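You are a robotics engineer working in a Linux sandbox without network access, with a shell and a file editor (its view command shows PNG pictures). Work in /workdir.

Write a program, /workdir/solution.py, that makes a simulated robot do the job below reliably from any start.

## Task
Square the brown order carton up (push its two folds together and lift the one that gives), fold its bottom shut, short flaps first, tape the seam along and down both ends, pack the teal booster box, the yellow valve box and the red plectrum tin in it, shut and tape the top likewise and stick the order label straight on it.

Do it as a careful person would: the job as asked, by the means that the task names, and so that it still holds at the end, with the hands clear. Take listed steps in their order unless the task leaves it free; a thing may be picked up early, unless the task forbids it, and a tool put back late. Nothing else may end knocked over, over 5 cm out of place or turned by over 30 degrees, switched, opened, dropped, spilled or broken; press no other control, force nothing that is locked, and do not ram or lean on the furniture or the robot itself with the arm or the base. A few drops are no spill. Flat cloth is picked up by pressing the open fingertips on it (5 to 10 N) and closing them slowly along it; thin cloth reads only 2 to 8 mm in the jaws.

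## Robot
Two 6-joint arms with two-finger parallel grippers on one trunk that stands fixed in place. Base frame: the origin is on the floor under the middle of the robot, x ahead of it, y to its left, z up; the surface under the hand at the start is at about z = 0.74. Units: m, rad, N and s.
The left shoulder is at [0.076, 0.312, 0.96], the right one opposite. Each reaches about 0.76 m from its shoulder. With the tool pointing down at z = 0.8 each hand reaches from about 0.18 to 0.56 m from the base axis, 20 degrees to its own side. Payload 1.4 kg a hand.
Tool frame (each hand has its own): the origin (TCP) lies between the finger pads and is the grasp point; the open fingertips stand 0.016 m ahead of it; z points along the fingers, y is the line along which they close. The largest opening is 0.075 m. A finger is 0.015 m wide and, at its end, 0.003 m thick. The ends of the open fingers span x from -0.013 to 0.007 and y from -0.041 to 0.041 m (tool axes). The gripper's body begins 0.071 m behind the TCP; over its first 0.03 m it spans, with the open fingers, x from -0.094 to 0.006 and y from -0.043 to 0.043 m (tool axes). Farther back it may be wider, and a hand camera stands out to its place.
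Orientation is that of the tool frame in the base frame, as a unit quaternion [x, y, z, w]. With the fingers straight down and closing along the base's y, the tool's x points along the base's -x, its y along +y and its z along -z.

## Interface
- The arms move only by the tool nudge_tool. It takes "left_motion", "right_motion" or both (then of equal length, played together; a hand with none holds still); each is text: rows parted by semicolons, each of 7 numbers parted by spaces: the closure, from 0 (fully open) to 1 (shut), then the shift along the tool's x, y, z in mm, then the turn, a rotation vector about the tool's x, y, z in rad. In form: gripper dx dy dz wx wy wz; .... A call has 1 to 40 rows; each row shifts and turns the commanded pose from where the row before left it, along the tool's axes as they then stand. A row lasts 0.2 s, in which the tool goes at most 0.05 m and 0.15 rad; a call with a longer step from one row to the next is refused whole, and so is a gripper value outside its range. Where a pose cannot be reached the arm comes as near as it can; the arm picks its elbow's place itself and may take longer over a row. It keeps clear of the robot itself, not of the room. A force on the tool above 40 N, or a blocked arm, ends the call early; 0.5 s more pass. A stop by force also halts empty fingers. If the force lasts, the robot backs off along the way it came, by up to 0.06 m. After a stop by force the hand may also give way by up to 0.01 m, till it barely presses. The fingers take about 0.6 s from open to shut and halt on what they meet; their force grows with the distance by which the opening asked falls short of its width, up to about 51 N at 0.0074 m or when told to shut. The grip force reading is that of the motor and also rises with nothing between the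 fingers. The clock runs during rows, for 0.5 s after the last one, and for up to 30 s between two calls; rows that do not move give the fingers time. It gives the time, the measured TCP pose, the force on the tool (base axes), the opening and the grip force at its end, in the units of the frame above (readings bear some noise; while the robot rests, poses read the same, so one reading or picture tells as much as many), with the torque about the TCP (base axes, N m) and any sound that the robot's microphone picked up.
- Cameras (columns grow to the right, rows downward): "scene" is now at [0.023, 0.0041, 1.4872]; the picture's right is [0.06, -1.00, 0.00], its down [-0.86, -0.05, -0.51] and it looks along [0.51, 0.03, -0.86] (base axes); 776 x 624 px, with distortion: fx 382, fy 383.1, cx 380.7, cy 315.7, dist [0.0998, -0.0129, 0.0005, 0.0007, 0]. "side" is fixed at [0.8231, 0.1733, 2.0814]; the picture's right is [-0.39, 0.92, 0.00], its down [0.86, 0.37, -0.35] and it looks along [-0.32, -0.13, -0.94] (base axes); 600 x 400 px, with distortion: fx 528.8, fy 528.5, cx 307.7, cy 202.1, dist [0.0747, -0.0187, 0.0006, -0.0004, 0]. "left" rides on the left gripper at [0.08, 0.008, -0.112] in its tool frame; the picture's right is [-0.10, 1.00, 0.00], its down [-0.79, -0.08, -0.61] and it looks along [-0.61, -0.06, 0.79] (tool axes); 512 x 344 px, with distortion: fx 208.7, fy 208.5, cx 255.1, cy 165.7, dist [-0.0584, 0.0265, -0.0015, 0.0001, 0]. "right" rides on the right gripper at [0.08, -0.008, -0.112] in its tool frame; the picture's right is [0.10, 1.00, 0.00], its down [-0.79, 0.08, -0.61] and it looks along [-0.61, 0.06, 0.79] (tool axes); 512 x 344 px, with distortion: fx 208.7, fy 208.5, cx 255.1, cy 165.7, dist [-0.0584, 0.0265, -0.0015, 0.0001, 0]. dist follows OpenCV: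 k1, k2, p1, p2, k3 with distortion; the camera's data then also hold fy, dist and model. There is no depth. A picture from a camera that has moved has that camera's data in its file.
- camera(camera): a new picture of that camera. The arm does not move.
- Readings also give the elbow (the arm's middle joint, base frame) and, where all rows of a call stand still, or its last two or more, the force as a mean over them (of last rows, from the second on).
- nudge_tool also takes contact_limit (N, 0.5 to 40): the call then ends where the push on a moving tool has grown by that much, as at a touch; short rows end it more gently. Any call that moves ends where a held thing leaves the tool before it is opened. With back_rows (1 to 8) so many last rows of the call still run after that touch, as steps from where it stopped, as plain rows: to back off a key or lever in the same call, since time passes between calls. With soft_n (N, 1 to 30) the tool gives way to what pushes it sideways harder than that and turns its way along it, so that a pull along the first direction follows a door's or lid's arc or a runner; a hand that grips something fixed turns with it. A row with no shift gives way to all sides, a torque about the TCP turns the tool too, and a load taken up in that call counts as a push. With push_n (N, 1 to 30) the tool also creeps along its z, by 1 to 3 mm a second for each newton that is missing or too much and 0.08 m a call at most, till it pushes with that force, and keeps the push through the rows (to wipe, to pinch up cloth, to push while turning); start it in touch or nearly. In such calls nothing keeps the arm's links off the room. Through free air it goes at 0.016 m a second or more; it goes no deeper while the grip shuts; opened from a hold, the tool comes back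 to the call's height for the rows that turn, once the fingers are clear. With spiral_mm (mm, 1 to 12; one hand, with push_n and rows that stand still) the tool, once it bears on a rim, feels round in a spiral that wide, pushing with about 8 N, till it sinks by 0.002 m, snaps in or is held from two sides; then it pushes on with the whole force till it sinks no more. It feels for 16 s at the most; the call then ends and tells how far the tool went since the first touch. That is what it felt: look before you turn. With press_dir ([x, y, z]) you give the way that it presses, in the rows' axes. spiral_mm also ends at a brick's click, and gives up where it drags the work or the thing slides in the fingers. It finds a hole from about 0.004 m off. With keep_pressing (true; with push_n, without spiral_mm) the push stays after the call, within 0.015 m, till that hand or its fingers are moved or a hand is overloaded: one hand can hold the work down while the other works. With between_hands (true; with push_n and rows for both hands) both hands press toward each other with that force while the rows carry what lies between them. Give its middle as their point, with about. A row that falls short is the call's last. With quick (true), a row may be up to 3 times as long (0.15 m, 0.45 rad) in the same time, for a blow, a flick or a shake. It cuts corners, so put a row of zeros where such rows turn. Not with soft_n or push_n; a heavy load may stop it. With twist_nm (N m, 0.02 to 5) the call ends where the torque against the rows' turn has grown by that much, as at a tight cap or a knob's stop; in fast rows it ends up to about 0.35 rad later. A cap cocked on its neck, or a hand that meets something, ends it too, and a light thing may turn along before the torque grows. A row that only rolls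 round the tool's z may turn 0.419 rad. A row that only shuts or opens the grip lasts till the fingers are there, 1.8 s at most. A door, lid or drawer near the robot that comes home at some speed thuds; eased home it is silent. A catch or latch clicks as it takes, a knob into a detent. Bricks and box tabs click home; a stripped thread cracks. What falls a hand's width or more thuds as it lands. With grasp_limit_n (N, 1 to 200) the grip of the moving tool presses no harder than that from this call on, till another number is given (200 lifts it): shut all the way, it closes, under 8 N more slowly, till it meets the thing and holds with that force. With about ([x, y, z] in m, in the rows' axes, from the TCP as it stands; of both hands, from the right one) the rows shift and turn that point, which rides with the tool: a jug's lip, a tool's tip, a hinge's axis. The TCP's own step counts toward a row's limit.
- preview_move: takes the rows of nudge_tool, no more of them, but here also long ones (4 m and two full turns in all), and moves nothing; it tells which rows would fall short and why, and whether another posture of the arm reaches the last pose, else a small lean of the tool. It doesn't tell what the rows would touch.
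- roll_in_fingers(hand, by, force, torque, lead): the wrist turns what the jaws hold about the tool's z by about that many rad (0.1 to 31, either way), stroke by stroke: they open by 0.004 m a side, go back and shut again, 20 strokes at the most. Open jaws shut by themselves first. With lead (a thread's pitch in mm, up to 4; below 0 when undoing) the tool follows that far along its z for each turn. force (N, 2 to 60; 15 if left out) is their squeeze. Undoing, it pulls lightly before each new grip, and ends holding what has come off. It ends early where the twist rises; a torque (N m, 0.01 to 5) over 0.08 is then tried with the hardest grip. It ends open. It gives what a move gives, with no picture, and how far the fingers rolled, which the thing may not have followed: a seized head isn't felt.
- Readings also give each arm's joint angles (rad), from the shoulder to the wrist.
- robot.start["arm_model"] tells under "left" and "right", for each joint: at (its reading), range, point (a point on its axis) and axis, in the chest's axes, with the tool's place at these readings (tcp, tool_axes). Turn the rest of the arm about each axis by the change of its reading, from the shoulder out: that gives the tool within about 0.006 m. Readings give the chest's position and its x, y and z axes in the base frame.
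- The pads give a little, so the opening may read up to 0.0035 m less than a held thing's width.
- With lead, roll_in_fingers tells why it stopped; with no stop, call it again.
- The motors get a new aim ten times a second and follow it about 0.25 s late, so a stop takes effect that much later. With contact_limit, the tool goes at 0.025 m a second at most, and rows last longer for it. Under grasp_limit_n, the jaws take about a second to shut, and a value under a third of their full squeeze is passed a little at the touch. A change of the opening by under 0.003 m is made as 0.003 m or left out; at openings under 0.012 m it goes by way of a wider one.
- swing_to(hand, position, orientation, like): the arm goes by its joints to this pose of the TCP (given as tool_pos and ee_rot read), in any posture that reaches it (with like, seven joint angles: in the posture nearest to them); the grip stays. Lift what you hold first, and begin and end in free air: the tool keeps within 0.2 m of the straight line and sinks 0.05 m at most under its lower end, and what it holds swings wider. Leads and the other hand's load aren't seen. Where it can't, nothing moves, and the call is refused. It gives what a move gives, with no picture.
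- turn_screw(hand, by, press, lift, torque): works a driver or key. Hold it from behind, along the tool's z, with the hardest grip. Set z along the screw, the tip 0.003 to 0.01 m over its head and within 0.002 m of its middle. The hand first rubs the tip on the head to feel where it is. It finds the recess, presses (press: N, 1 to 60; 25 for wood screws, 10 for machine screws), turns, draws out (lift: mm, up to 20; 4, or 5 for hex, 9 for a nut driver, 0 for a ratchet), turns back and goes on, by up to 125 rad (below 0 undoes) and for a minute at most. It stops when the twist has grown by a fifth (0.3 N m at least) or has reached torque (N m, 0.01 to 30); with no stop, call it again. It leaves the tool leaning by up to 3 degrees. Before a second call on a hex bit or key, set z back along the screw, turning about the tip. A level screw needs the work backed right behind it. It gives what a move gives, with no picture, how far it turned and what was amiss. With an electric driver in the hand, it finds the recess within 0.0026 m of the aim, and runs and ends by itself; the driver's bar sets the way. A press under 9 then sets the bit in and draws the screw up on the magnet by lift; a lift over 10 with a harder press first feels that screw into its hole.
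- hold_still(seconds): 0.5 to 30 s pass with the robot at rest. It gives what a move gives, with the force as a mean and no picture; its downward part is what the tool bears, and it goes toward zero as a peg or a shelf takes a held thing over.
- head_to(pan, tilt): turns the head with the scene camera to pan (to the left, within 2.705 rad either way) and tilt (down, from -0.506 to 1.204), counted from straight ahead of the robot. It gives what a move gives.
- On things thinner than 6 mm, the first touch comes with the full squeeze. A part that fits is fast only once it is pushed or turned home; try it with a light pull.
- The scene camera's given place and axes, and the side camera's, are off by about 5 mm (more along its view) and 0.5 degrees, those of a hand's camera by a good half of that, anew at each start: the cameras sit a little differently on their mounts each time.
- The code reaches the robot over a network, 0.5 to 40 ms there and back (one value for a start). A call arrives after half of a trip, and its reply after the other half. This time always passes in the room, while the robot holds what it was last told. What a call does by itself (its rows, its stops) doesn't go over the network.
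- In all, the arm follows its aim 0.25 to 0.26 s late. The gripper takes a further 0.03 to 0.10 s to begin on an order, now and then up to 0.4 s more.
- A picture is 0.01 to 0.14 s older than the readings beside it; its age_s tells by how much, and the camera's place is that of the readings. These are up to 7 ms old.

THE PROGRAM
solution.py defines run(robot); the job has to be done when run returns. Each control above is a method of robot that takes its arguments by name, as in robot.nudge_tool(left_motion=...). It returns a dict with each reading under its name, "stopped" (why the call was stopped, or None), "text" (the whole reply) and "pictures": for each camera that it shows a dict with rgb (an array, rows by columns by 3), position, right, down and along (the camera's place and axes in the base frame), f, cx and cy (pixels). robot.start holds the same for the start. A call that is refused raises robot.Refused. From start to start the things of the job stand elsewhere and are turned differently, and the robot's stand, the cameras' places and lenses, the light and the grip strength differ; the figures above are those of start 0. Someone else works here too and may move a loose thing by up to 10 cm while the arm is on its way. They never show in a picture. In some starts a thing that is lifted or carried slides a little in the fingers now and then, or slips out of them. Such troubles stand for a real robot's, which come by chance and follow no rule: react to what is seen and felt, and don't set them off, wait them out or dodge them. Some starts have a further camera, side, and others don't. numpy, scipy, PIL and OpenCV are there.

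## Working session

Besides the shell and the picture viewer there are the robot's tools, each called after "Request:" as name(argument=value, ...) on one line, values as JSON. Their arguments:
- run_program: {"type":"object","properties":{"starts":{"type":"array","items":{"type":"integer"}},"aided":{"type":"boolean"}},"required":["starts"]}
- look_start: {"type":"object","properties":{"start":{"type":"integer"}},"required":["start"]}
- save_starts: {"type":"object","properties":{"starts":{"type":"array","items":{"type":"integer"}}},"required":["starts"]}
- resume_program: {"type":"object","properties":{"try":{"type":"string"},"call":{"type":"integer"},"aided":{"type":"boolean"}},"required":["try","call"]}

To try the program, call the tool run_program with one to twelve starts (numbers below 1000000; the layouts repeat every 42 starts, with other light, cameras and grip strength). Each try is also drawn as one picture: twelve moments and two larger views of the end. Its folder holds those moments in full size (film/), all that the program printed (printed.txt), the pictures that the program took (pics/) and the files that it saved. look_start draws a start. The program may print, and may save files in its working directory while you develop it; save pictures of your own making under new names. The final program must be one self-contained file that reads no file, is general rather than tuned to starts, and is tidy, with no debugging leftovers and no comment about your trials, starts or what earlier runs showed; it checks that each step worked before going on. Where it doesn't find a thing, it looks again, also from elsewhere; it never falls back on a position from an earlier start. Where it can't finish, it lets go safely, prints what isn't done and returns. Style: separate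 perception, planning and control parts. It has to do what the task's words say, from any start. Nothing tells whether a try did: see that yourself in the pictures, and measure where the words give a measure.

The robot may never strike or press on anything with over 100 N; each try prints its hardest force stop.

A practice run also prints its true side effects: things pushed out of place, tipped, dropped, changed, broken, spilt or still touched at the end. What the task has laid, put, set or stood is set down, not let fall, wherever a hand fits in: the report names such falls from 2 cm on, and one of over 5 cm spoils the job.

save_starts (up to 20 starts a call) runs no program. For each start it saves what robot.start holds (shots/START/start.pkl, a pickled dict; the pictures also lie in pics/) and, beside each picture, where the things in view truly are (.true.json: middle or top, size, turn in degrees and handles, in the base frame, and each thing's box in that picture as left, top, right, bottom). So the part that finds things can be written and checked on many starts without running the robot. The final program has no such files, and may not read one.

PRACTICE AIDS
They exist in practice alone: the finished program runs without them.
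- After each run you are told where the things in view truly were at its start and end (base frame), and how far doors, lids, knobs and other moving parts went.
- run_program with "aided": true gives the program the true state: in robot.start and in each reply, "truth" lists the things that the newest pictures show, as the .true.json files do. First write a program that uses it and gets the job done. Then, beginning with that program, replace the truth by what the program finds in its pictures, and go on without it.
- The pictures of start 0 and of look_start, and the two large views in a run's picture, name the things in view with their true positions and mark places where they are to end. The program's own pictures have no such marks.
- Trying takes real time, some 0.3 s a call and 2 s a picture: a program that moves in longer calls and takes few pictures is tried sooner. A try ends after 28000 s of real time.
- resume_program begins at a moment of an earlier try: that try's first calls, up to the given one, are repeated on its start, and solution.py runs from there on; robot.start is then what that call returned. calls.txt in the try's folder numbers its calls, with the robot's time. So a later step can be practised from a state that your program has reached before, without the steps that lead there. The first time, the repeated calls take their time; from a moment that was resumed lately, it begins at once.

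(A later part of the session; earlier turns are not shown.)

```bash
cd /workdir; cat dev/steps.py
```

```text
# ======================================================================================
# Control
# ======================================================================================
class Job:
    """Each step looks, plans, acts and checks its result. One that fails its check is begun anew."""
    TRIES = 3

    def __init__(self, robot):
        self.arms = Arms(robot)
        self.eyes = Eyes(robot, self.arms)
        self.room = self.spot = self.crosswise = self.parking = None
        self.carton = self.flaps = self.gun = self.gun_home = self.gun_grip = None
        self.level, self.openings_tried, self.lifted = BOTTOM_UP, 0, set()

    def steps(self):
        def shutting(end):
            return [('folding the short flaps of the ' + end, self.fold_short_flaps),
                    ('folding the long flaps of the ' + end, self.fold_long_flaps), ('taping the ' + end, self.tape)]

        return [('finding the things', self.survey), ('squaring the carton up', self.square_up),
                ('standing the carton on end', self.stand_up), *shutting('bottom'), ('turning the carton over', self.turn_over),
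                *[('packing the ' + name, functools.partial(self.pack, name)) for name in Packing.PLACES], *shutting('top'),
                ('putting the tape gun back', self.put_gun_back), ('sticking the label on', self.stick_label)]

    def attempt(self, step):
        for tries_left in reversed(range(self.TRIES)):
            try:
                return step()
            except Failed as trouble:
                say('RETRY', self.arms.state['t'], trouble)
                self.let_go()
                if not tries_left:
                    raise

    def let_go(self):
        """Lifts both hands clear from wherever they are, and lays the gun down if it is still held."""
        arms = self.arms
        arms.relax()
        if self.gun_grip is not None and arms.width('right') < 0.012:
            self.gun_grip, arms.load['right'] = None, NO_LOAD
        free = HANDS if self.gun_grip is None else ('left',)
        with contextlib.suppress(Failed):
            arms.opening.update({h: min(JAWS, arms.width(h) + 0.015) for h in free})
            arms.move(rest=3, **{h: arms.pose(h) for h in HANDS})
        for hand in HANDS:
            with contextlib.suppress(Failed):
                T, point = arms.pose(hand), NAIL if hand in free else at(inv(self.gun_grip), ROLLER)
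                above = shifted(T, max(0.0, CLEAR - at(T, point)[2]) * Z)
                arms.move(step=0.02, **{hand: pose(above[:3, 3], eased(hand, above[:3, 3], T[:3, :3], ZERO))})
        with contextlib.suppress(Failed):
            self.withdraw(*free)
            if self.gun_grip is not None:
                self.park_gun()

    def withdraw(self, *hands):
        self.arms.relax()
        self.arms.swing(**{h: resting(h) for h in hands or HANDS})
        for hand in hands or HANDS:
            if not near(self.arms.pose(hand), resting(hand), 0.012, 4):
                say('lost aim', hand, apart(self.arms.pose(hand), resting(hand)))
                self.arms.find_aim(hand)

    def approach_carton(self, **goals):
        check(self.arms.swing(**goals), 'the hands cannot get to the carton')
        check(not self.eyes.carton_has_moved(), 'the carton was moved')

    def look_at_carton(self, expected=None):
        self.carton, self.flaps = self.eyes.carton(self.level, yaw_of(self.carton if expected is None else expected))

    def survey(self):
        self.withdraw()
        self.eyes.calibrate()
        self.gun_home = self.gun = self.eyes.gun()
        self.room = self.eyes.room().plus(at(self.eyes.label(), FEEDER_OUTLINE))
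        self.carton, _ = self.eyes.tube()
        self.spot = plan_work_spot(self.crowded_room())
        self.crosswise = plan_crosswise(self.crowded_room(), self.spot)
        self.parking = plan_parking(self.room, self.gun_home, self.spot)
        say('spot', self.spot[:2, 3], yaw_of(self.spot), 'crosswise', self.crosswise[:2, 3], yaw_of(self.crosswise))

    def crowded_room(self):
        return self.room.plus(at(self.gun, GUN_OUTLINE))

    # ---------------------------------------------------------------- setting the carton up
    def drag(self, target, spots, pull, press):
        arms, drag = self.arms, Drag(self.carton, target, spots)
        arms.opening.update(left=0, right=0)
        self.approach_carton(**drag.goals(0, up=0.07))
        arms.both([drag.goals(0, up=0.012)], step=0.02)
        arms.both([drag.goals(0, press=2), drag.goals(0, press)], step=0.008)
        arms.both([drag.goals(done, press, pull) for done in np.linspace(0, 1, 7)], step=0.01, rest=1)
        arms.both([drag.goals(1, press=3), drag.goals(1, up=0.01), drag.goals(1, up=0.07)], step=0.02)
        self.withdraw()

    def straighten_blank(self):
        for _ in range(3):
            target = plan_blank_spot(self.crowded_room(), self.carton)
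            if near(self.carton, target, 0.008, 3):
                return
            self.drag(target, {'left': np.array([-0.05, 0, 0.0105]), 'right': np.array([0.19, 0, 0.0135])}, 1.8, 5)
            self.carton, _ = self.eyes.tube()

    def push_folds(self, plan, stages, rise):
        """Tells how far apart the two hands end."""
        for angle, force in stages:
            self.arms.opening['right'] = plan.opening(angle)
            self.arms.both([plan.push(angle, force, rise)], step=0.008, rest=1)
            peek(angle)
        return np.linalg.norm(self.arms.tip('right', plan.pad(angle)) - self.arms.tip('left', plan.STOP))

    def meet_right_fold(self, plan):
        """Feels the table, and brings the fingertip to the fold at the height of its crease. Tells how much too high it is read."""
        arms = self.arms
        arms.move(left=plan.stop(press=1, back=0.014), right=plan.beside(2, 0.02, -0.008, press=2.5), step=0.008, rest=1)
        rise = aim = arms.miss('right', plan.pad(0))[2] + plan.higher
        arms.move(left=plan.stop(3, 4), right=plan.beside(2, 0.02, aim), step=0.008)
        for _ in range(5):
            arms.move(right=[plan.beside(2, 0.016, aim), plan.beside(2, 0, aim)], step=0.004, rest=1)
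            too_high = arms.miss('right', plan.pad(0))[2] + aim - rise
            say('too high', too_high)
            if abs(too_high) < 0.0013:
                break
            aim -= 0.8 * too_high
        return rise

    def raise_tube(self, plan, angle):
        """Pushes the folds together and lifts the right one."""
        arms = self.arms
        arms.opening.update(left=0, right=plan.opening(angle))
        self.approach_carton(left=plan.stop(back=0.014, up=0.09), right=plan.beside(angle, 0.02, 0.09))
        arms.move(left=plan.stop(back=0.014, up=0.015), right=plan.beside(angle, 0.02, 0.012), step=0.02)
        if angle > plan.FLAT:
            arms.move(left=[plan.stop(press=1, back=0.014), plan.stop(3, 4)], right=plan.beside(angle, 0.02, -0.004), step=0.008)
            self.push_folds(plan, [(angle, 3)] + [stage for stage in plan.give + plan.RAISE if stage[0] > angle], -0.004)
            return
        rise = self.meet_right_fold(plan)
        span = self.push_folds(plan, plan.START, rise)
        shrunk = span - self.push_folds(plan, plan.give, rise) if span > 0.33 else 0.0
        say('rise', rise, 'span', span, 'shrunk', shrunk)
        if shrunk < 0.005:
            self.push_folds(plan, plan.START[::-1], rise)
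            arms.move(left=[plan.stop(2, 2), plan.stop(back=0.012, up=0.004)],
                      right=[plan.beside(2, 0.004, rise), plan.beside(2, 0.018, rise)], step=0.01)
            raise Failed('the flat carton does not open')
        self.push_folds(plan, plan.RAISE, rise)

    def square_up(self):
        arms, way = self.arms, Squaring.WAYS[self.openings_tried % len(Squaring.WAYS)]
        self.carton, angle = self.eyes.tube()
        if angle <= Squaring.FLAT:
            self.straighten_blank()
        self.openings_tried += 1
        plan = Squaring(self.carton, way)
        self.raise_tube(plan, min(angle, 75))
        arms.move(left=plan.stop(3, 4), right=plan.straddle(90, press=2), step=0.008)
        peek('straddle')
        shift = plan_shift(self.crowded_room(), self.carton, self.spot)
        if shift:
            say('shift', shift)
            arms.move(left=plan.stop(2, up=0.015), step=0.01)
            plan = Squaring(self.carton @ pose(shift * X), way)
            arms.move(left=plan.stop(4, up=0.015), right=plan.straddle(90), step=0.01)
        arms.move(right=plan.straddle(95, press=6), step=0.01)
        arms.move(left=[plan.stop(back=0.02, up=0.025), plan.stop(back=0.14, up=0.2)])
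        arms.move(right=[plan.straddle(angle, press=5) for angle in (110, 125, 135)], step=0.01)
        peek('over')
        arms.wait(9)
        arms.move(right=[plan.straddle(angle, torque=0.1).shifted(0.012 * Z) for angle in (125, 110, 95)], step=0.01)
        arms.shift(right=0.05 * (Z + plan.along), step=0.02)
        self.withdraw()
        self.carton, angle = self.eyes.tube()
        check(angle > 78, 'the carton did not stay square')

    def stand_up(self):
        arms = self.arms
        if self.eyes.carton_stands():
            return self.look_at_carton(self.crosswise)
        self.carton, _ = self.eyes.tube()
        tube, end = self.carton, shifted(self.crosswise, 0.01 * X)
        before = shifted(standing_up(tube, end, 0, 0), -0.012 * Z)
        arms.opening['right'] = JAWS
        self.approach_carton(right=shifted(before, 0.06 * Z - 0.07 * tube[:3, 1]))
        arms.move(right=[shifted(before, -0.06 * tube[:3, 1]), before], step=0.015)
        arms.opening['right'] = 0
        arms.move(right=standing_up(tube, end, 0, 0), step=0.004, rest=2)
        say('width', arms.width('right'))
        check(arms.width('right') > PINCHED, 'the hand missed the flap')
        arms.move(right=[standing_up(tube, end, done, 0.015) for done in np.linspace(0.1, 1, 10)], step=0.025, spin=0.1)
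        arms.move(right=standing_up(tube, end, 1, -0.004), step=0.008)
        arms.jaws(right=0.04)
        arms.shift(right=0.055 * Z, step=0.015)
        self.withdraw('right')
        self.look_at_carton(self.crosswise)

    def turn_carton(self, target, *within):
        """By the flap, with the left hand. What a small move is seen to miss is allowed for in the next."""
        arms, lift, aim = self.arms, 0.003 * Z * (self.level == BOTTOM_UP), target
        self.look_at_carton()
        for _ in range(3):
            if near(self.carton, target, *within):
                return
            small = near(self.carton, target, 0.04, 15)
            way = [flap_pinch(blend(self.carton, aim, done), self.level) for done in np.linspace(0, 1, 8)]
            arms.opening['left'] = 0.05
            self.approach_carton(left=shifted(way[0], 0.08 * Z))
            arms.move(left=way[0], step=0.015)
            arms.jaws(left=0, rest=2)
            check(arms.width('left') > PINCHED, 'the hand missed the flap')
            arms.move(left=[shifted(T, lift) for T in way], step=0.02, spin=0.08)
            arms.strive(left=way[-1], rounds=2)
            peek('turned')
            arms.relax()
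            arms.jaws(left=0.05)
            arms.shift(left=0.08 * Z)
            self.withdraw('left')
            self.look_at_carton(target)
            if small and near(self.carton, target, 0.04, 15):
                aim = target @ inv(self.carton) @ aim
        check(near(self.carton, target, 0.04, 12), 'the carton could not be brought to its place')

    # ---------------------------------------------------------------- shutting an end
    def fold_short_flaps(self):
        arms = self.arms
        self.turn_carton(self.crosswise, 0.03, 8)

        def press(angle, force=0.0, off=0.0):
            return press_short_flaps(self.carton, self.level, angle, force, off)

        arms.opening.update(left=0.04, right=0.04)
        clear = {h: goal.shifted(0.05 * Z) for h, goal in press(0, off=0.04).items()}
        self.approach_carton(**clear)
        arms.both([press(0, off=0.03)])
        arms.both([press(0, 3), press(25, 3)], step=0.008)
        arms.both([press(50, 3), press(75, 3), press(100, 5), press(140, 6)], step=0.01)
        peek('deep')
        arms.wait(8)
        arms.both([press(90, off=0.005), press(70, off=0.05)], step=0.015)
        arms.move(**clear)
        self.withdraw()
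        self.look_at_carton()
        check(min(self.flaps['ends'].values()) > 55, 'a short flap did not stay folded')

    def fold_long_flaps(self):
        if self.flaps['flanks']['right'] < 15:
            self.turn_carton(self.spot, 0.015, 5)
        for hand in ('right', 'left'):
            self.look_at_carton()
            if self.flaps['flanks'][hand] < 40:
                self.fold_long_flap(hand)
                self.look_at_carton()
                check(self.flaps['flanks'][hand] > 40, 'a long flap did not stay folded')

    def feel_walls(self, plan):
        """The fingertips are not quite where they are read: clasping the carton tells by how much."""
        self.arms.both([plan.walls(off=0.02)], step=0.02)
        self.arms.both([plan.walls(4, off=-0.006)], step=0.008, rest=2)
        for hand in HANDS:
            plan.play[hand] += self.arms.miss(hand) @ plan.inward[hand] + 0.006
        say('play', *plan.play.values())

    def fold_long_flap(self, hand):
        arms, plan = self.arms, LongFlap(self.carton, self.level, hand, self.flaps['flanks'][other_hand(hand)])
        arms.opening.update(plan.openings)
        self.approach_carton(**plan.clear())
        self.feel_walls(plan)
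        arms.both([plan.walls(off=0.014), plan.goals(0, off=0.014), plan.goals(0, 1)], step=0.012)
        shift = 0.0
        for angle, force in plan.PUSHES:
            arms.both([plan.goals(angle, force, shift=shift)], step=0.008, rest=1)
            shift = arms.miss(plan.other) @ plan.inward[hand]
            fpeek(angle, plan)
            if np.linalg.norm(arms.miss(hand)) > 0.025:
                arms.both([plan.goals(0, off=0.02), plan.clear()], step=0.015)
                raise Failed('a long flap is stuck')
        arms.wait(9)
        arms.both([plan.goals(65, off=0.005, shift=shift), plan.goals(35, off=0.03)], step=0.015)
        arms.move(**plan.clear())
        self.withdraw()

    # ---------------------------------------------------------------- the tape gun
    def take_gun(self, grip):
        arms = self.arms
        self.gun = self.eyes.gun()
        arms.opening['right'] = 0.06
        arms.swing(right=shifted(self.gun @ grip, 0.09 * Z))
        seen = self.eyes.gun_at_hand(self.gun)
        arms.move(right=[shifted(seen @ grip, 0.04 * Z), seen @ grip], step=0.02, rest=1)
        arms.jaws(right=0, rest=2)
        say('width', arms.width('right'))
        check(0.018 < arms.width('right') < 0.028, 'the hand missed the tape gun')
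        self.gun_grip, arms.load['right'] = grip, (GUN_WEIGHT, at(inv(grip), GUN_BALANCE))

    def lay_gun(self, target):
        arms, tool = self.arms, target @ self.gun_grip
        arms.move(right=shifted(tool, 0.025 * Z), step=0.02, spin=0.08)
        arms.move(right=tool, step=0.008)
        self.gun, self.gun_grip, arms.load['right'] = target, None, NO_LOAD
        arms.move(right=tool, rest=1)
        arms.jaws(right=0.06)
        arms.shift(right=0.1 * Z)
        self.withdraw('right')
        self.gun = self.eyes.gun()

    def move_gun(self, target):
        self.take_gun(CARRY)
        self.arms.move(right=shifted(self.arms.goal['right'].T, 0.025 * Z), step=0.015)
        self.lay_gun(target)

    def park_gun(self):
        self.arms.swing(right=shifted(self.parking @ self.gun_grip, self.level * Z), step=0.025)
        self.lay_gun(self.parking)

    def put_gun_back(self):
        self.move_gun(self.gun_home)
        check(near(self.gun, self.gun_home, 0.03, 15), 'the tape gun is not back in its place')

    def roll(self, lane, *stages):
        """Moves the roller on, steers it back towards the seam, and tells its s and z."""
        self.arms.move(right=[lane.gun(*stage) for stage in stages], step=0.008, spin=0.05, rest=1)
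        s, z, aside = lane.roller(self.arms.pose('right'))
        lane.drift = np.clip(lane.drift + 0.5 * aside, -0.015, 0.015)
        gpeek('%.3f %.3f' % stages[-1][:2], lane)
        check(abs(s - stages[-1][0]) < 0.04, 'the tape gun is stuck')
        return s, z

    def tape_far_end(self, lane):
        """Up the wall and over the rim. The roller must not leave the card for long, so it feels its way over."""
        self.roll(lane, (-lane.WALL - 0.025, 0.0, 3), (-lane.WALL - 0.025, -TAIL, 3))
        s, _ = self.roll(lane, (-lane.WALL, -TAIL, 2, 2), (-lane.WALL, -TAIL, 2, 6))
        lane.ahead = s + lane.WALL - 6 * lane.FLEX
        say('ahead', lane.ahead)
        self.roll(lane, (-lane.WALL, -0.035, 2, 6, 1))
        self.roll(lane, (-lane.WALL, -0.014, 2, 5, 1))
        for z in np.arange(-0.004, 0.035, 0.004):
            s, height = self.roll(lane, (-lane.WALL + np.clip(0.6 * z, 0, 0.01), z, 2, 1.6))
            if s > -END + 0.007:
                break
        self.roll(lane, (s + 0.002, height, 3, 0.4, -3), (s + 0.012, lane.TOP, 4, 0, -5))
        self.roll(lane, (-0.035, lane.TOP, 8, 0, -6))

    def sight_gun(self, lane):
        """The gun is not quite where it is read, and that changes as it leans."""
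        tool = self.arms.pose('right')
        lane.grip, lane.ahead = inv(self.eyes.held_gun(tool @ inv(lane.grip))) @ tool, 0.0

    def tape_near_end(self, lane):
        """Over the rim, leaning so that the blade stays clear, and down the wall."""
        self.roll(lane, (0.005, lane.TOP, 24, 0, -6))
        self.roll(lane, (0.035, lane.TOP, 38, 0, -6))
        self.roll(lane, (0.06, lane.TOP, 48, 0, -6))
        with contextlib.suppress(Failed):
            self.sight_gun(lane)
        self.roll(lane, (0.075, lane.TOP, 49, 0, -6))
        _, z = self.roll(lane, (0.09, lane.TOP, 49, 0, -5))
        lane.higher += z - lane.TOP + 2 * lane.FLEX
        for ahead in np.arange(0.1, END + 0.04, 0.005):
            s, z = self.roll(lane, (ahead, lane.TOP, 50, 0, -4))
            if z < 0:
                break
        lane.ahead += s - lane.WALL
        self.roll(lane, (lane.WALL, -0.008, 53, -1, -1.5), (lane.WALL, -0.014, 54, -4.5, -1))
        self.roll(lane, (lane.WALL, -0.035, 54, -5.5, -1))
        self.roll(lane, (lane.WALL, -TAIL - 0.005, 54, -5.5, -1))

    def cut_tape(self, lane):
        """Raising the gun brings its blade against the tape."""
        self.arms.sounds.clear()
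        for lean in (44, 37, 30, 22):
            self.roll(lane, (lane.WALL, -TAIL - 0.005, lean, -4))
            if 'snap' in self.arms.sounds:
                break
        self.arms.move(right=lane.gun(lane.WALL + 0.025, -TAIL, 32), step=0.012)

    def tape(self):
        arms = self.arms
        if not near(self.gun, self.parking, 0.04, 10):
            self.move_gun(self.parking)
        self.look_at_carton()
        self.take_gun(TAPING)
        lane = Lane(self.carton, self.level)
        arms.move(right=shifted(arms.goal['right'].T, (self.level + 0.03) * Z), step=0.02)
        arms.opening['left'] = 0.065
        self.approach_carton(left=lane.over_both_flaps(0.08), right=lane.gun(-0.16, 0.03, 20, aside=0.12), step=0.025)
        arms.move(left=[lane.over_both_flaps(0.035, 4), lane.over_both_flaps(0.015, 10), lane.over_both_flaps(0, 16)], step=0.008)
        arms.move(right=lane.gun(-0.15, 0.04, 3), step=0.015, rest=2)
        self.sight_gun(lane)
        arms.sounds.clear()
        self.tape_far_end(lane)
        taken = 'rip' in arms.sounds
        arms.move(left=[lane.over_both_flaps(0, 8), lane.over_both_flaps(0.015), lane.over_both_flaps(0.025, aside=-0.03)], step=0.01)
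        arms.opening['left'] = 0
        arms.move(left=[lane.over_both_flaps(0.03, aside=-0.11), lane.beside_the_tape(0.03)])
        arms.move(left=[lane.beside_the_tape(0.005), lane.beside_the_tape(0, 18)], step=0.01)
        self.tape_near_end(lane)
        whole = taken and 'snap' not in arms.sounds
        self.cut_tape(lane)
        arms.move(left=[lane.beside_the_tape(0), lane.beside_the_tape(0.04), lane.beside_the_tape(0.07).shifted(-0.08 * lane.across)], step=0.02)
        self.withdraw('left')
        arms.move(right=[lane.gun(lane.WALL + 0.025, 0.05, 25), lane.gun(-0.03, 0.06, 25, aside=0.13)], step=0.02)
        self.park_gun()
        self.look_at_carton()
        check(whole, 'the tape tore')
        check(self.eyes.seam_is_taped(self.carton, self.level), 'the tape does not cover the seam')

    # ---------------------------------------------------------------- turning over and packing
    def turn_over(self):
        arms = self.arms
        if not self.eyes.carton_is_upright(yaw_of(self.carton)):
            self.look_at_carton()
            plan = Flip(self.carton)
            arms.opening.update(left=0, right=0)
            self.approach_carton(**plan.clear(plan.RISE[0][0]))
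            arms.both([plan.walls(off=0.04)], step=0.02)
            self.feel_walls(plan)
            for s, z in plan.RISE:
                arms.both([plan.clasp(s, z, 4.5)], step=0.008, rest=1)
                peek('rise')
            arms.wait(1.5)
            for s, z in plan.SINK:
                arms.both([plan.clasp(s, z, 4.5)], step=0.008, rest=1)
                peek('sink')
            arms.both([plan.clasp(*plan.SINK[-1], off=0.03)], step=0.012)
            arms.both([plan.clear(plan.SINK[-1][0])])
            self.withdraw()
            check(self.eyes.carton_is_upright(yaw_of(self.carton)), 'the carton did not swing round')
        self.level = UPRIGHT
        self.look_at_carton()

    def reach_for(self, name):
        """Brings the left hand over the item and plans its grip by the hand's own camera."""
        arms, item = self.arms, self.eyes.item(name, self.gun)
        plan = Packing(name, item, self.carton)
        arms.opening['left'] = min(JAWS, plan.size[1] + 0.028)
        arms.swing(left=plan.raised(plan.pick[2, 3] + 0.1))
        arms.move(left=shifted(plan.pick, 0.06 * Z), step=0.02, rest=1)
        return Packing(name, self.eyes.item_at_hand(name, item), self.carton, plan.manner)

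    def is_packed(self, name):
        self.arms.swing(left=looking_into(self.carton))
        inside = self.eyes.item_is_inside(name, self.carton)
        ipeek()
        self.withdraw('left')
        return inside

    def pack(self, name):
        arms = self.arms
        self.look_at_carton()
        if name in self.lifted and self.is_packed(name):
            return
        self.turn_carton(plan_packing_spot(self.crowded_room(), self.carton), 0.02, 8)
        plan = self.reach_for(name)
        way = plan.way_in()
        arms.move(left=[shifted(plan.pick, 0.035 * Z), plan.pick], step=0.012, rest=1)
        arms.jaws(left=0, rest=2)
        width = arms.width('left')
        say(name, 'width', width, 'tilt', plan.tilt, plan.manner[1:], arms.miss('left'))
        check(abs(width - plan.size[1:]).min() < 0.007, 'the hand missed the ' + name)
        self.lifted.add(name)
        arms.load['left'] = (1.0, plan.held[:3, 3])
        try:
            arms.move(left=shifted(plan.pick, 0.06 * Z), step=0.015)
            arms.move(left=plan.raised(way[0][2, 3]))
            self.approach_carton(left=way[0])
            arms.move(left=way[1:3], step=0.02)
            arms.move(left=way[3:], step=0.01, rest=1)
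            peek('down')
        except Failed:
            if arms.width('left') > width - 0.01:
                self.take_back(plan, way[0][2, 3])
            raise
        finally:
            arms.load['left'] = NO_LOAD
        arms.jaws(left=width + 0.012, rest=2)
        arms.move(left=way[-2::-1], step=0.02)
        check(self.is_packed(name), 'the %s is not in the carton' % name)

    def take_back(self, plan, height):
        """Sets the held item down where it came from."""
        T = self.arms.pose('left')
        self.arms.move(left=shifted(T, (height - T[2, 3]) * Z), step=0.02)
        self.arms.swing(left=plan.raised(height))
        self.arms.move(left=[shifted(plan.pick, 0.05 * Z), plan.pick], step=0.015)

    # ---------------------------------------------------------------- the label
    def stick_label(self):
        arms, label = self.arms, self.eyes.label()
        self.look_at_carton()
        plan = plan_labelling(self.crowded_room(), label, self.carton)
        say('plan', plan.C[:2, 3], yaw_of(plan.C), plan.roll, plan.swivel, plan.cost())
        for _ in range(2):
            if not near(self.carton, plan.C, 0.012, 4):
                top = UPRIGHT + BOARD / 2
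                self.drag(plan.C, {'left': np.array([-0.07, 0.05, top]), 'right': np.array([0.05, -0.05, top])}, 2.5, 7)
                self.look_at_carton(plan.C)
        plan.C, way = self.carton, plan.way_to_pinch()
        arms.opening.update(left=0, right=0.04)
        arms.swing(right=way[0])
        arms.move(right=way[1], step=0.012, rest=1)
        plan.label = pose(self.eyes.label_at_hand(label)[:3, 3], label[:3, :3])
        arms.strive(right=plan.pinch(), within=0.002, rounds=2)
        arms.jaws(right=0, rest=2)
        peek('pinch')
        say('width', arms.width('right'))
        arms.move(right=[plan.pinch(*stage) for stage in plan.PEEL], step=0.006)
        arms.relax()
        check(self.eyes.label_is_gone(plan.label), 'the hand missed the label')
        arms.swing(right=plan.lay(42, 0.04), step=0.02)
        ipeek('right')
        ipeek('scene')
        arms.move(right=[plan.lay(slope) for slope in (42, 30, 18, 8, 4)], step=0.006, rest=1)
        arms.swing(left=plan.press(0.01, up=0.05))
        arms.move(left=[plan.press(0.01, up=0.01), plan.press(0.01, 6)], step=0.01, rest=1)
        arms.jaws(right=0.012, rest=2)
        arms.move(right=plan.lay(4, 0.012, 0.04), step=0.005)
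        arms.move(right=plan.lay(4, 0.08, 0.06))
        self.withdraw('right')
        arms.move(left=[plan.press(along, 5) for along in (0.05, -0.055)], step=0.012, rest=1)
        arms.move(left=[plan.press(-0.055), plan.press(-0.055, up=0.07)])
        self.withdraw()
        ipeek('scene')
        self.look_at_carton()
        say('label', yaw_of(self.eyes.label_on(self.carton)))
```

```bash
cd /workdir; cat dev/core.py
```

```text
import collections
import contextlib
import functools
import itertools
import re

import cv2
import numpy as np
from scipy.spatial.distance import cdist
from scipy.spatial.transform import Rotation


class Failed(Exception):
    """A step did not work."""


def check(condition, trouble):
    if not condition:
        raise Failed(trouble)


# ======================================================================================
# Geometry
# ======================================================================================
X, Y, Z = np.eye(3)
ZERO = np.zeros(3)
HANDS = ('left', 'right')
TABLE = 0.74


def sin(deg):
    return np.sin(np.radians(deg))


def cos(deg):
    return np.cos(np.radians(deg))


def unit(v):
    return np.asarray(v, float) / np.linalg.norm(v)


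def heading(deg):
    return np.array([cos(deg), sin(deg), 0.0])


def bearing(v):
    return float(np.degrees(np.arctan2(v[1], v[0])))


def wrap(deg, period=360):
    return (deg + period / 2) % period - period / 2


def turn(axis, deg):
    return Rotation.from_rotvec(unit(axis) * np.radians(deg)).as_matrix()


def rotvec(R):
    return Rotation.from_matrix(R).as_rotvec()


def axes(z, x=None, y=None):
    """The rotation with this z axis whose x (or y) axis lies nearest to the given one."""
    z = unit(z)
    x = np.cross(y, z) if x is None else np.asarray(x, float)
    x = unit(x - z * (x @ z))
    return np.column_stack([x, np.cross(z, x), z])


def pose(p, R=np.eye(3)):
    T = np.eye(4)
    T[:3, :3], T[:3, 3] = R, p
    return T


def flat_pose(x, y, deg, z=TABLE):
    return pose([x, y, z], turn(Z, deg))


def yaw_of(T):
    return bearing(T[:3, 0])


def inv(T):
    return pose(-T[:3, :3].T @ T[:3, 3], T[:3, :3].T)


def at(T, p):
    return np.asarray(p, float) @ T[:3, :3].T + T[:3, 3]


def shifted(T, d):
    return pose(T[:3, 3] + d, T[:3, :3])


def blend(A, B, f):
    spin = Rotation.from_rotvec(f * rotvec(A[:3, :3].T @ B[:3, :3])).as_matrix()
    return pose(A[:3, 3] + f * (B[:3, 3] - A[:3, 3]), A[:3, :3] @ spin)


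def apart(A, B):
    """Distance and angle (degrees) between two poses."""
    return np.linalg.norm(A[:3, 3] - B[:3, 3]), np.degrees(np.linalg.norm(rotvec(A[:3, :3].T @ B[:3, :3])))


def near(A, B, distance, angle):
    return bool(np.all(np.array(apart(A, B)) < (distance, angle)))


def corners(low, high):
    return np.array([[x, y, z] for x in (low[0], high[0]) for y in (low[1], high[1]) for z in (low[2], high[2])])


def steps_between(A, B, step, spin):
    distance, angle = apart(A, B)
    return max(1, int(np.ceil(max(distance / step, np.radians(angle) / spin))))


# ======================================================================================
# The robot's arms
# ======================================================================================
LOW = np.array([-2.583, -1.536, 0.40, -1.536, 0.035, -2.059])
HIGH = np.array([3.019, 2.059, 3.054, 1.536, 3.107, 2.059])
UPPER_ARM, FOREARM, ELBOW_CRANK = 0.264, 0.25224, 0.24018
STIFFNESS = np.array([80.0, 80.0, 80.0, 10.0, 10.0, 10.0])         # N m / rad
JOINT_LAG = np.array([0.0055, 0.015, 0.0145, 0.015, 0.0145, 0.012])  # rad lost to friction
JOINT_SAG = np.array([0.0, 0.002, 0.003, 0.0, 0.0, 0.0])
JOINT_DOUBT = np.array([0.6, 1.2, 1.2, 0.15, 0.15, 0.12])           # N m of friction
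JAWS = 0.075
PINCHED = 0.001                                                    # the jaws read more than this on card
NO_LOAD = (0.0, ZERO)
NAIL = np.array([-0.003, 0.0, 0.016])                              # middle of the fingertips, tool frame


def side(hand):
    return 1 if hand == 'right' else -1


def other_hand(hand):
    return HANDS[hand == 'left']


def shoulder(hand):
    return np.array([0.06, -0.3 * side(hand), 0.9601])


def solve(hand, T):
    """Joint angles for a tool pose, and by how much they stay within the limits."""
    s, x, z = side(hand), T[:3, 0], T[:3, 2]
    rel = T[:3, 3] - 0.1663 * z - 0.044 * x - shoulder(hand)
    azimuth = np.arctan2(rel[1], rel[0])
    out, across = heading(np.degrees(azimuth)), heading(np.degrees(azimuth) + 90)
    yaw, pitch = np.arcsin(np.clip(z @ across, -1, 1)), np.arctan2(-z[2], z @ out)
    x0 = np.cross(across, out * np.cos(pitch) - Z * np.sin(pitch))
    roll = np.arctan2(x @ np.cross(z, x0), x @ x0)
    r, up = np.hypot(rel[0], rel[1]) - 0.02 - 0.074 * np.cos(pitch), rel[2] + 0.074 * np.sin(pitch)
    a, b, span = UPPER_ARM, FOREARM, np.hypot(r, up)
    d = np.clip(span, 0.02, a + b - 1e-6)
    q2 = np.arctan2(r, up) - np.arccos(np.clip((a * a + d * d - b * b) / (2 * a * d), -1, 1))
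    q3 = np.pi - np.arccos(np.clip((a * a + b * b - d * d) / (2 * a * b), -1, 1)) + ELBOW_CRANK
    q = np.array([s * azimuth, q2, q3, pitch - q2 - q3 + np.pi / 2, np.pi / 2 - s * yaw, s * roll])
    return q, min((q - LOW).min(), (HIGH - q).min(), (a + b - span - 0.005) * 8)


def chain(hand, q):
    """The tool pose, a point on each joint's axis, and those axes."""
    s = side(hand)
    out, across = heading(np.degrees(s * q[0])), heading(np.degrees(s * q[0]) + 90)

    def pitched(angle):
        return out * np.cos(angle) - Z * np.sin(angle)

    base = shoulder(hand)
    second = base + 0.02 * out
    elbow = second + UPPER_ARM * pitched(q[1] - np.pi / 2)
    fourth = elbow + FOREARM * pitched(q[1] + q[2] - np.pi / 2 - ELBOW_CRANK)
    d = pitched(q[1] + q[2] + q[3] - np.pi / 2)
    wrist, yaw = fourth + 0.074 * d, -s * (q[4] - np.pi / 2)
    z, x0 = d * np.cos(yaw) + across * np.sin(yaw), np.cross(across, d)
    x = x0 * np.cos(s * q[5]) + np.cross(z, x0) * np.sin(s * q[5])
    tool = pose(wrist + 0.1663 * z + 0.044 * x, np.column_stack([x, np.cross(z, x), z]))
    return tool, np.array([base, second, elbow, fourth, wrist, wrist]), np.array([s * Z, across, across, across, s * x0, s * z])


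def forward(hand, q):
    return chain(hand, q)[0]


def jacobian(hand, q, point=ZERO):
    """Of a point given in the tool frame."""
    tool, points, joint_axes = chain(hand, q)
    return np.vstack([np.cross(joint_axes, at(tool, point) - points).T, joint_axes.T])


def nearest_posture(hand, T):
    """The joint angles for a pose. Beyond their limits the tool tilts, so that the fingertips still get to their place."""
    q, margin = solve(hand, T)
    low, high = LOW + 0.04, HIGH - 0.04
    for _ in range(3 * (margin < 0.04)):
        q = np.clip(q, low, high)
        J = jacobian(hand, q, NAIL)[:3] * ((q > low) & (q < high))
        q = q + J.T @ np.linalg.solve(J @ J.T + 1e-4 * np.eye(3), at(T, NAIL) - at(forward(hand, q), NAIL))
    return np.clip(q, low, high)


def pointing(towards, pitch):
    """The tool pointing this way over the table and so many degrees downward, with its camera underneath."""
    return axes(cos(pitch) * towards - sin(pitch) * Z, x=-sin(pitch) * towards - cos(pitch) * Z)


def reach(hand, places, R, point=NAIL):
    """The least margin to the joint limits with a point of the tool at these places."""
    return min(solve(hand, pose(p - R @ point, R))[1] for p in np.atleast_2d(places))


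def eased(hand, places, R, point=NAIL, margin=0.08, axis=None):
    """The orientation, turned as little as the arm needs to reach all these places: forward or back, or about an axis."""
    if axis is None:
        axis = np.cross(np.mean(np.atleast_2d(places), axis=0) - shoulder(hand), Z)
    options = [turn(axis, deg) @ R for deg in sorted(range(-46, 47, 2), key=abs)]
    for option in options:
        if reach(hand, places, option, point) >= margin:
            return option
    return max(options, key=lambda option: reach(hand, places, option, point))


class Goal:
    """A tool pose, with the force that the tool is to put on its work at a point of the tool."""

    def __init__(self, T, force=ZERO, point=NAIL, torque=ZERO):
        self.T = T
        self.wrench = np.concatenate([force, np.cross(T[:3, :3] @ point, force) + torque])

    @classmethod
    def of(cls, goal):
        return goal if isinstance(goal, cls) else cls(goal)

    def towards(self, other, f):
        wrench = self.wrench + f * (other.wrench - self.wrench)
        return Goal(blend(self.T, other.T, f), wrench[:3], ZERO, wrench[3:])

    def shifted(self, d):
        return Goal(shifted(self.T, d), self.wrench[:3], ZERO, self.wrench[3:])


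def touch(place, R, force=ZERO, point=NAIL):
    """The goal that brings a point of the tool to a place."""
    return Goal(pose(place - R @ point, R), force, point)


class Arms:
    """Drives both arms. The joints are springs with friction, so the command leads each goal by the
    deflection that its force, the load in the hand and the friction will cause."""

    def __init__(self, robot):
        self.robot, self.state = robot, robot.start
        self.aim, self.goal, self.slack, self.trim = {}, {}, {}, {}
        self.opening = {h: JAWS for h in HANDS}
        self.load = dict.fromkeys(HANDS, NO_LOAD)
        self.sounds = []
        for hand in HANDS:
            self._take_over(hand, self.pose(hand))

    def _take_over(self, hand, T):
        self.aim[hand], self.goal[hand] = T, Goal(T)
        self.slack[hand], self.trim[hand] = np.zeros(6), np.zeros(6)

    def pose(self, hand):
        return pose(self.state[hand + '_tool_pos'], Rotation.from_quat(self.state[hand + '_ee_rot']).as_matrix())

    def tip(self, hand, point=NAIL):
        return at(self.pose(hand), point)

    def width(self, hand):
        return self.state[hand + '_width']

    def _lead(self, hand, q, wrench):
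        """The command that holds the joints at these angles."""
        weight, centre = self.load[hand]
        torque = jacobian(hand, q).T @ wrench + jacobian(hand, q, centre)[2] * weight
        q = q + torque / STIFFNESS + JOINT_LAG * self.slack[hand] - JOINT_SAG + self.trim[hand]
        return forward(hand, np.clip(q, LOW + 0.02, HIGH - 0.02))

    def _command(self, hand, goal):
        q, before = nearest_posture(hand, goal.T), nearest_posture(hand, self.goal[hand].T)
        self.goal[hand] = goal
        self.slack[hand] = np.clip(self.slack[hand] + (q - before) / 0.004, -1, 1)
        return self._lead(hand, q, goal.wrench)

    def _rows(self, ways):
        def row(hand, D):
            return ' '.join('%.5f' % v for v in (1 - self.opening[hand] / JAWS, *D[:3, 3] * 1000, *rotvec(D[:3, :3])))

        return {h + '_motion': ';'.join(row(h, inv(A) @ B) for A, B in zip(way, way[1:41])) for h, way in ways.items()}

    def _halt_where_short(self, ways):
        """The robot would silently change a command that it cannot follow, so a hand stops just before such a row."""
        halted = set()
        for _ in ways:
            found = re.findall(r'(left|right) hand would fall short: row (\d+)', self.robot.preview_move(**self._rows(ways))['text'])
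            short = [(int(row), hand) for hand, row in found if hand in ways and hand not in halted]
            if not short:
                break
            row, hand = min(short)
            ways[hand][row:] = [ways[hand][row - 1]] * len(ways[hand][row:])
            halted.add(hand)
        return bool(halted)

    def _play(self, paths, **options):
        """Sends goals, one a row. False if some were out of reach."""
        ways, halted = {h: [self.aim[h]] for h in paths}, False
        for goals in zip(*paths.values()):
            aims = {h: self._command(h, g) for h, g in zip(paths, goals)}
            n = max(steps_between(way[-1], aims[h], 0.048, 0.145) for h, way in ways.items())
            for h, way in ways.items():
                way += [blend(way[-1], aims[h], (i + 1) / n) for i in range(n)]
        while any(len(way) > 1 for way in ways.values()):
            halted |= self._halt_where_short(ways)
            self.state = self.robot.nudge_tool(**self._rows(ways), **options)
            self.sounds += re.findall(r'rip|snap|thud', ''.join(re.findall(r'heard:.*', self.state['text'])))
            if self.state['stopped']:
                for h in HANDS:
                    self._take_over(h, self.pose(h))
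                raise Failed(self.state['stopped'])
            ways = {h: way[min(40, len(way) - 1):] for h, way in ways.items()}
            self.aim.update({h: way[0] for h, way in ways.items()})
        return not halted

    def move(self, step=0.03, spin=0.12, rest=0, **ways):
        """Straight lines through each hand's goals; both hands reach their n-th goal together."""
        given = {h: ways.pop(h) for h in HANDS if h in ways}
        given = {h: [Goal.of(g) for g in (w if isinstance(w, list) else [w])] for h, w in given.items()}
        paths = {h: [self.goal[h]] for h in given}
        for k in range(max(map(len, given.values()))):
            legs = {h: (paths[h][-1], w[min(k, len(w) - 1)]) for h, w in given.items()}
            n = max(max(steps_between(a.T, b.T, step, spin), int(np.ceil(np.linalg.norm((a.wrench - b.wrench)[:3]) / 3)))
                    for a, b in legs.values())
            for h, (a, b) in legs.items():
                paths[h] += [a.towards(b, (i + 1) / n) for i in range(n)]
        return self._play({h: p[1:] + p[-1:] * rest for h, p in paths.items()}, **ways)

    def both(self, stages, **options):
        return self.move(**{h: [stage[h] for stage in stages] for h in HANDS}, **options)

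    def swing(self, step=0.045, **goals):
        """Through free air, joint by joint."""
        ends = {h: (nearest_posture(h, self.goal[h].T), nearest_posture(h, Goal.of(g).T)) for h, g in goals.items()}
        n = 1 + int(max(np.abs(b - a).max() for a, b in ends.values()) / 0.09)
        ways = {h: [forward(h, a + (b - a) * i / n) for i in range(1, n)] + [goals[h]] for h, (a, b) in ends.items()}
        if self.move(step=step, spin=0.14, rest=1, **ways):
            return True
        for hand, goal in goals.items():
            if not near(self.pose(hand), Goal.of(goal).T, 0.025, 10):
                self._swing_by_robot(hand, Goal.of(goal).T)
        return all(near(self.pose(h), Goal.of(g).T, 0.025, 10) for h, g in goals.items())

    def _swing_by_robot(self, hand, T):
        """Lets the robot find the way where it would not follow the rows."""
        try:
            self.state = self.robot.swing_to(hand=hand, position=list(T[:3, 3]),
                                             orientation=list(Rotation.from_matrix(T[:3, :3]).as_quat()))
        except self.robot.Refused:
            return
        self._take_over(hand, self.pose(hand))
        if not self.state['stopped']:
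            self.find_aim(hand)
            self.move(rest=1, **{hand: T})

    def find_aim(self, hand):
        """In free air the command can be told from where the joints stand."""
        self.aim[hand] = self._lead(hand, solve(hand, self.pose(hand))[0], np.zeros(6))

    def shift(self, step=0.03, **offsets):
        """Moves on from the last goals, without their forces."""
        return self.move(step=step, **{h: shifted(self.goal[h].T, d) for h, d in offsets.items()})

    def jaws(self, rest=1, grasp_limit_n=None, **openings):
        self.opening.update(openings)
        options = {'grasp_limit_n': grasp_limit_n} if grasp_limit_n else {}
        return self._play({h: [self.goal[h]] * rest for h in openings}, **options)

    def wait(self, seconds):
        self.state = self.robot.hold_still(seconds=seconds)

    def insist(self, hand, gain=0.8, most=(0.06, 0.06, 0.06, 0.2, 0.2, 0.1)):
        """Adds what the joints still lack to the commands that follow."""
        lack = nearest_posture(hand, self.goal[hand].T) - solve(hand, self.pose(hand))[0]
        self.trim[hand] = np.clip(self.trim[hand] + gain * lack, -np.array(most), most)

    def strive(self, within=0.004, rounds=3, step=0.012, **goals):
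        """Goes to the goals against something that yields, pushing harder for as long as a tip falls short."""
        self.move(step=step, rest=1, **goals)
        for _ in range(rounds):
            short = max(np.linalg.norm(self.miss(h)) for h in goals)
            for hand in goals:
                self.insist(hand)
            if short < within:
                return True
            self.move(rest=1, **goals)
        return False

    def relax(self):
        self.trim = {h: np.zeros(6) for h in HANDS}

    def miss(self, hand, point=NAIL):
        """Where the point is, from where it should be."""
        return self.tip(hand, point) - at(self.goal[hand].T, point)

    def force(self, hand, point=NAIL):
        """What the hand puts on its work at that point, judged by how far the joints lag."""
        q = solve(hand, self.pose(hand))[0]
        weight, centre = self.load[hand]
        lag = solve(hand, self.aim[hand])[0] - q - 0.7 * JOINT_LAG * self.slack[hand] + JOINT_SAG
        torque = STIFFNESS * lag - jacobian(hand, q, centre)[2] * weight
        return np.linalg.lstsq(jacobian(hand, q, point)[:3].T / JOINT_DOUBT[:, None], torque / JOINT_DOUBT, rcond=None)[0]
```

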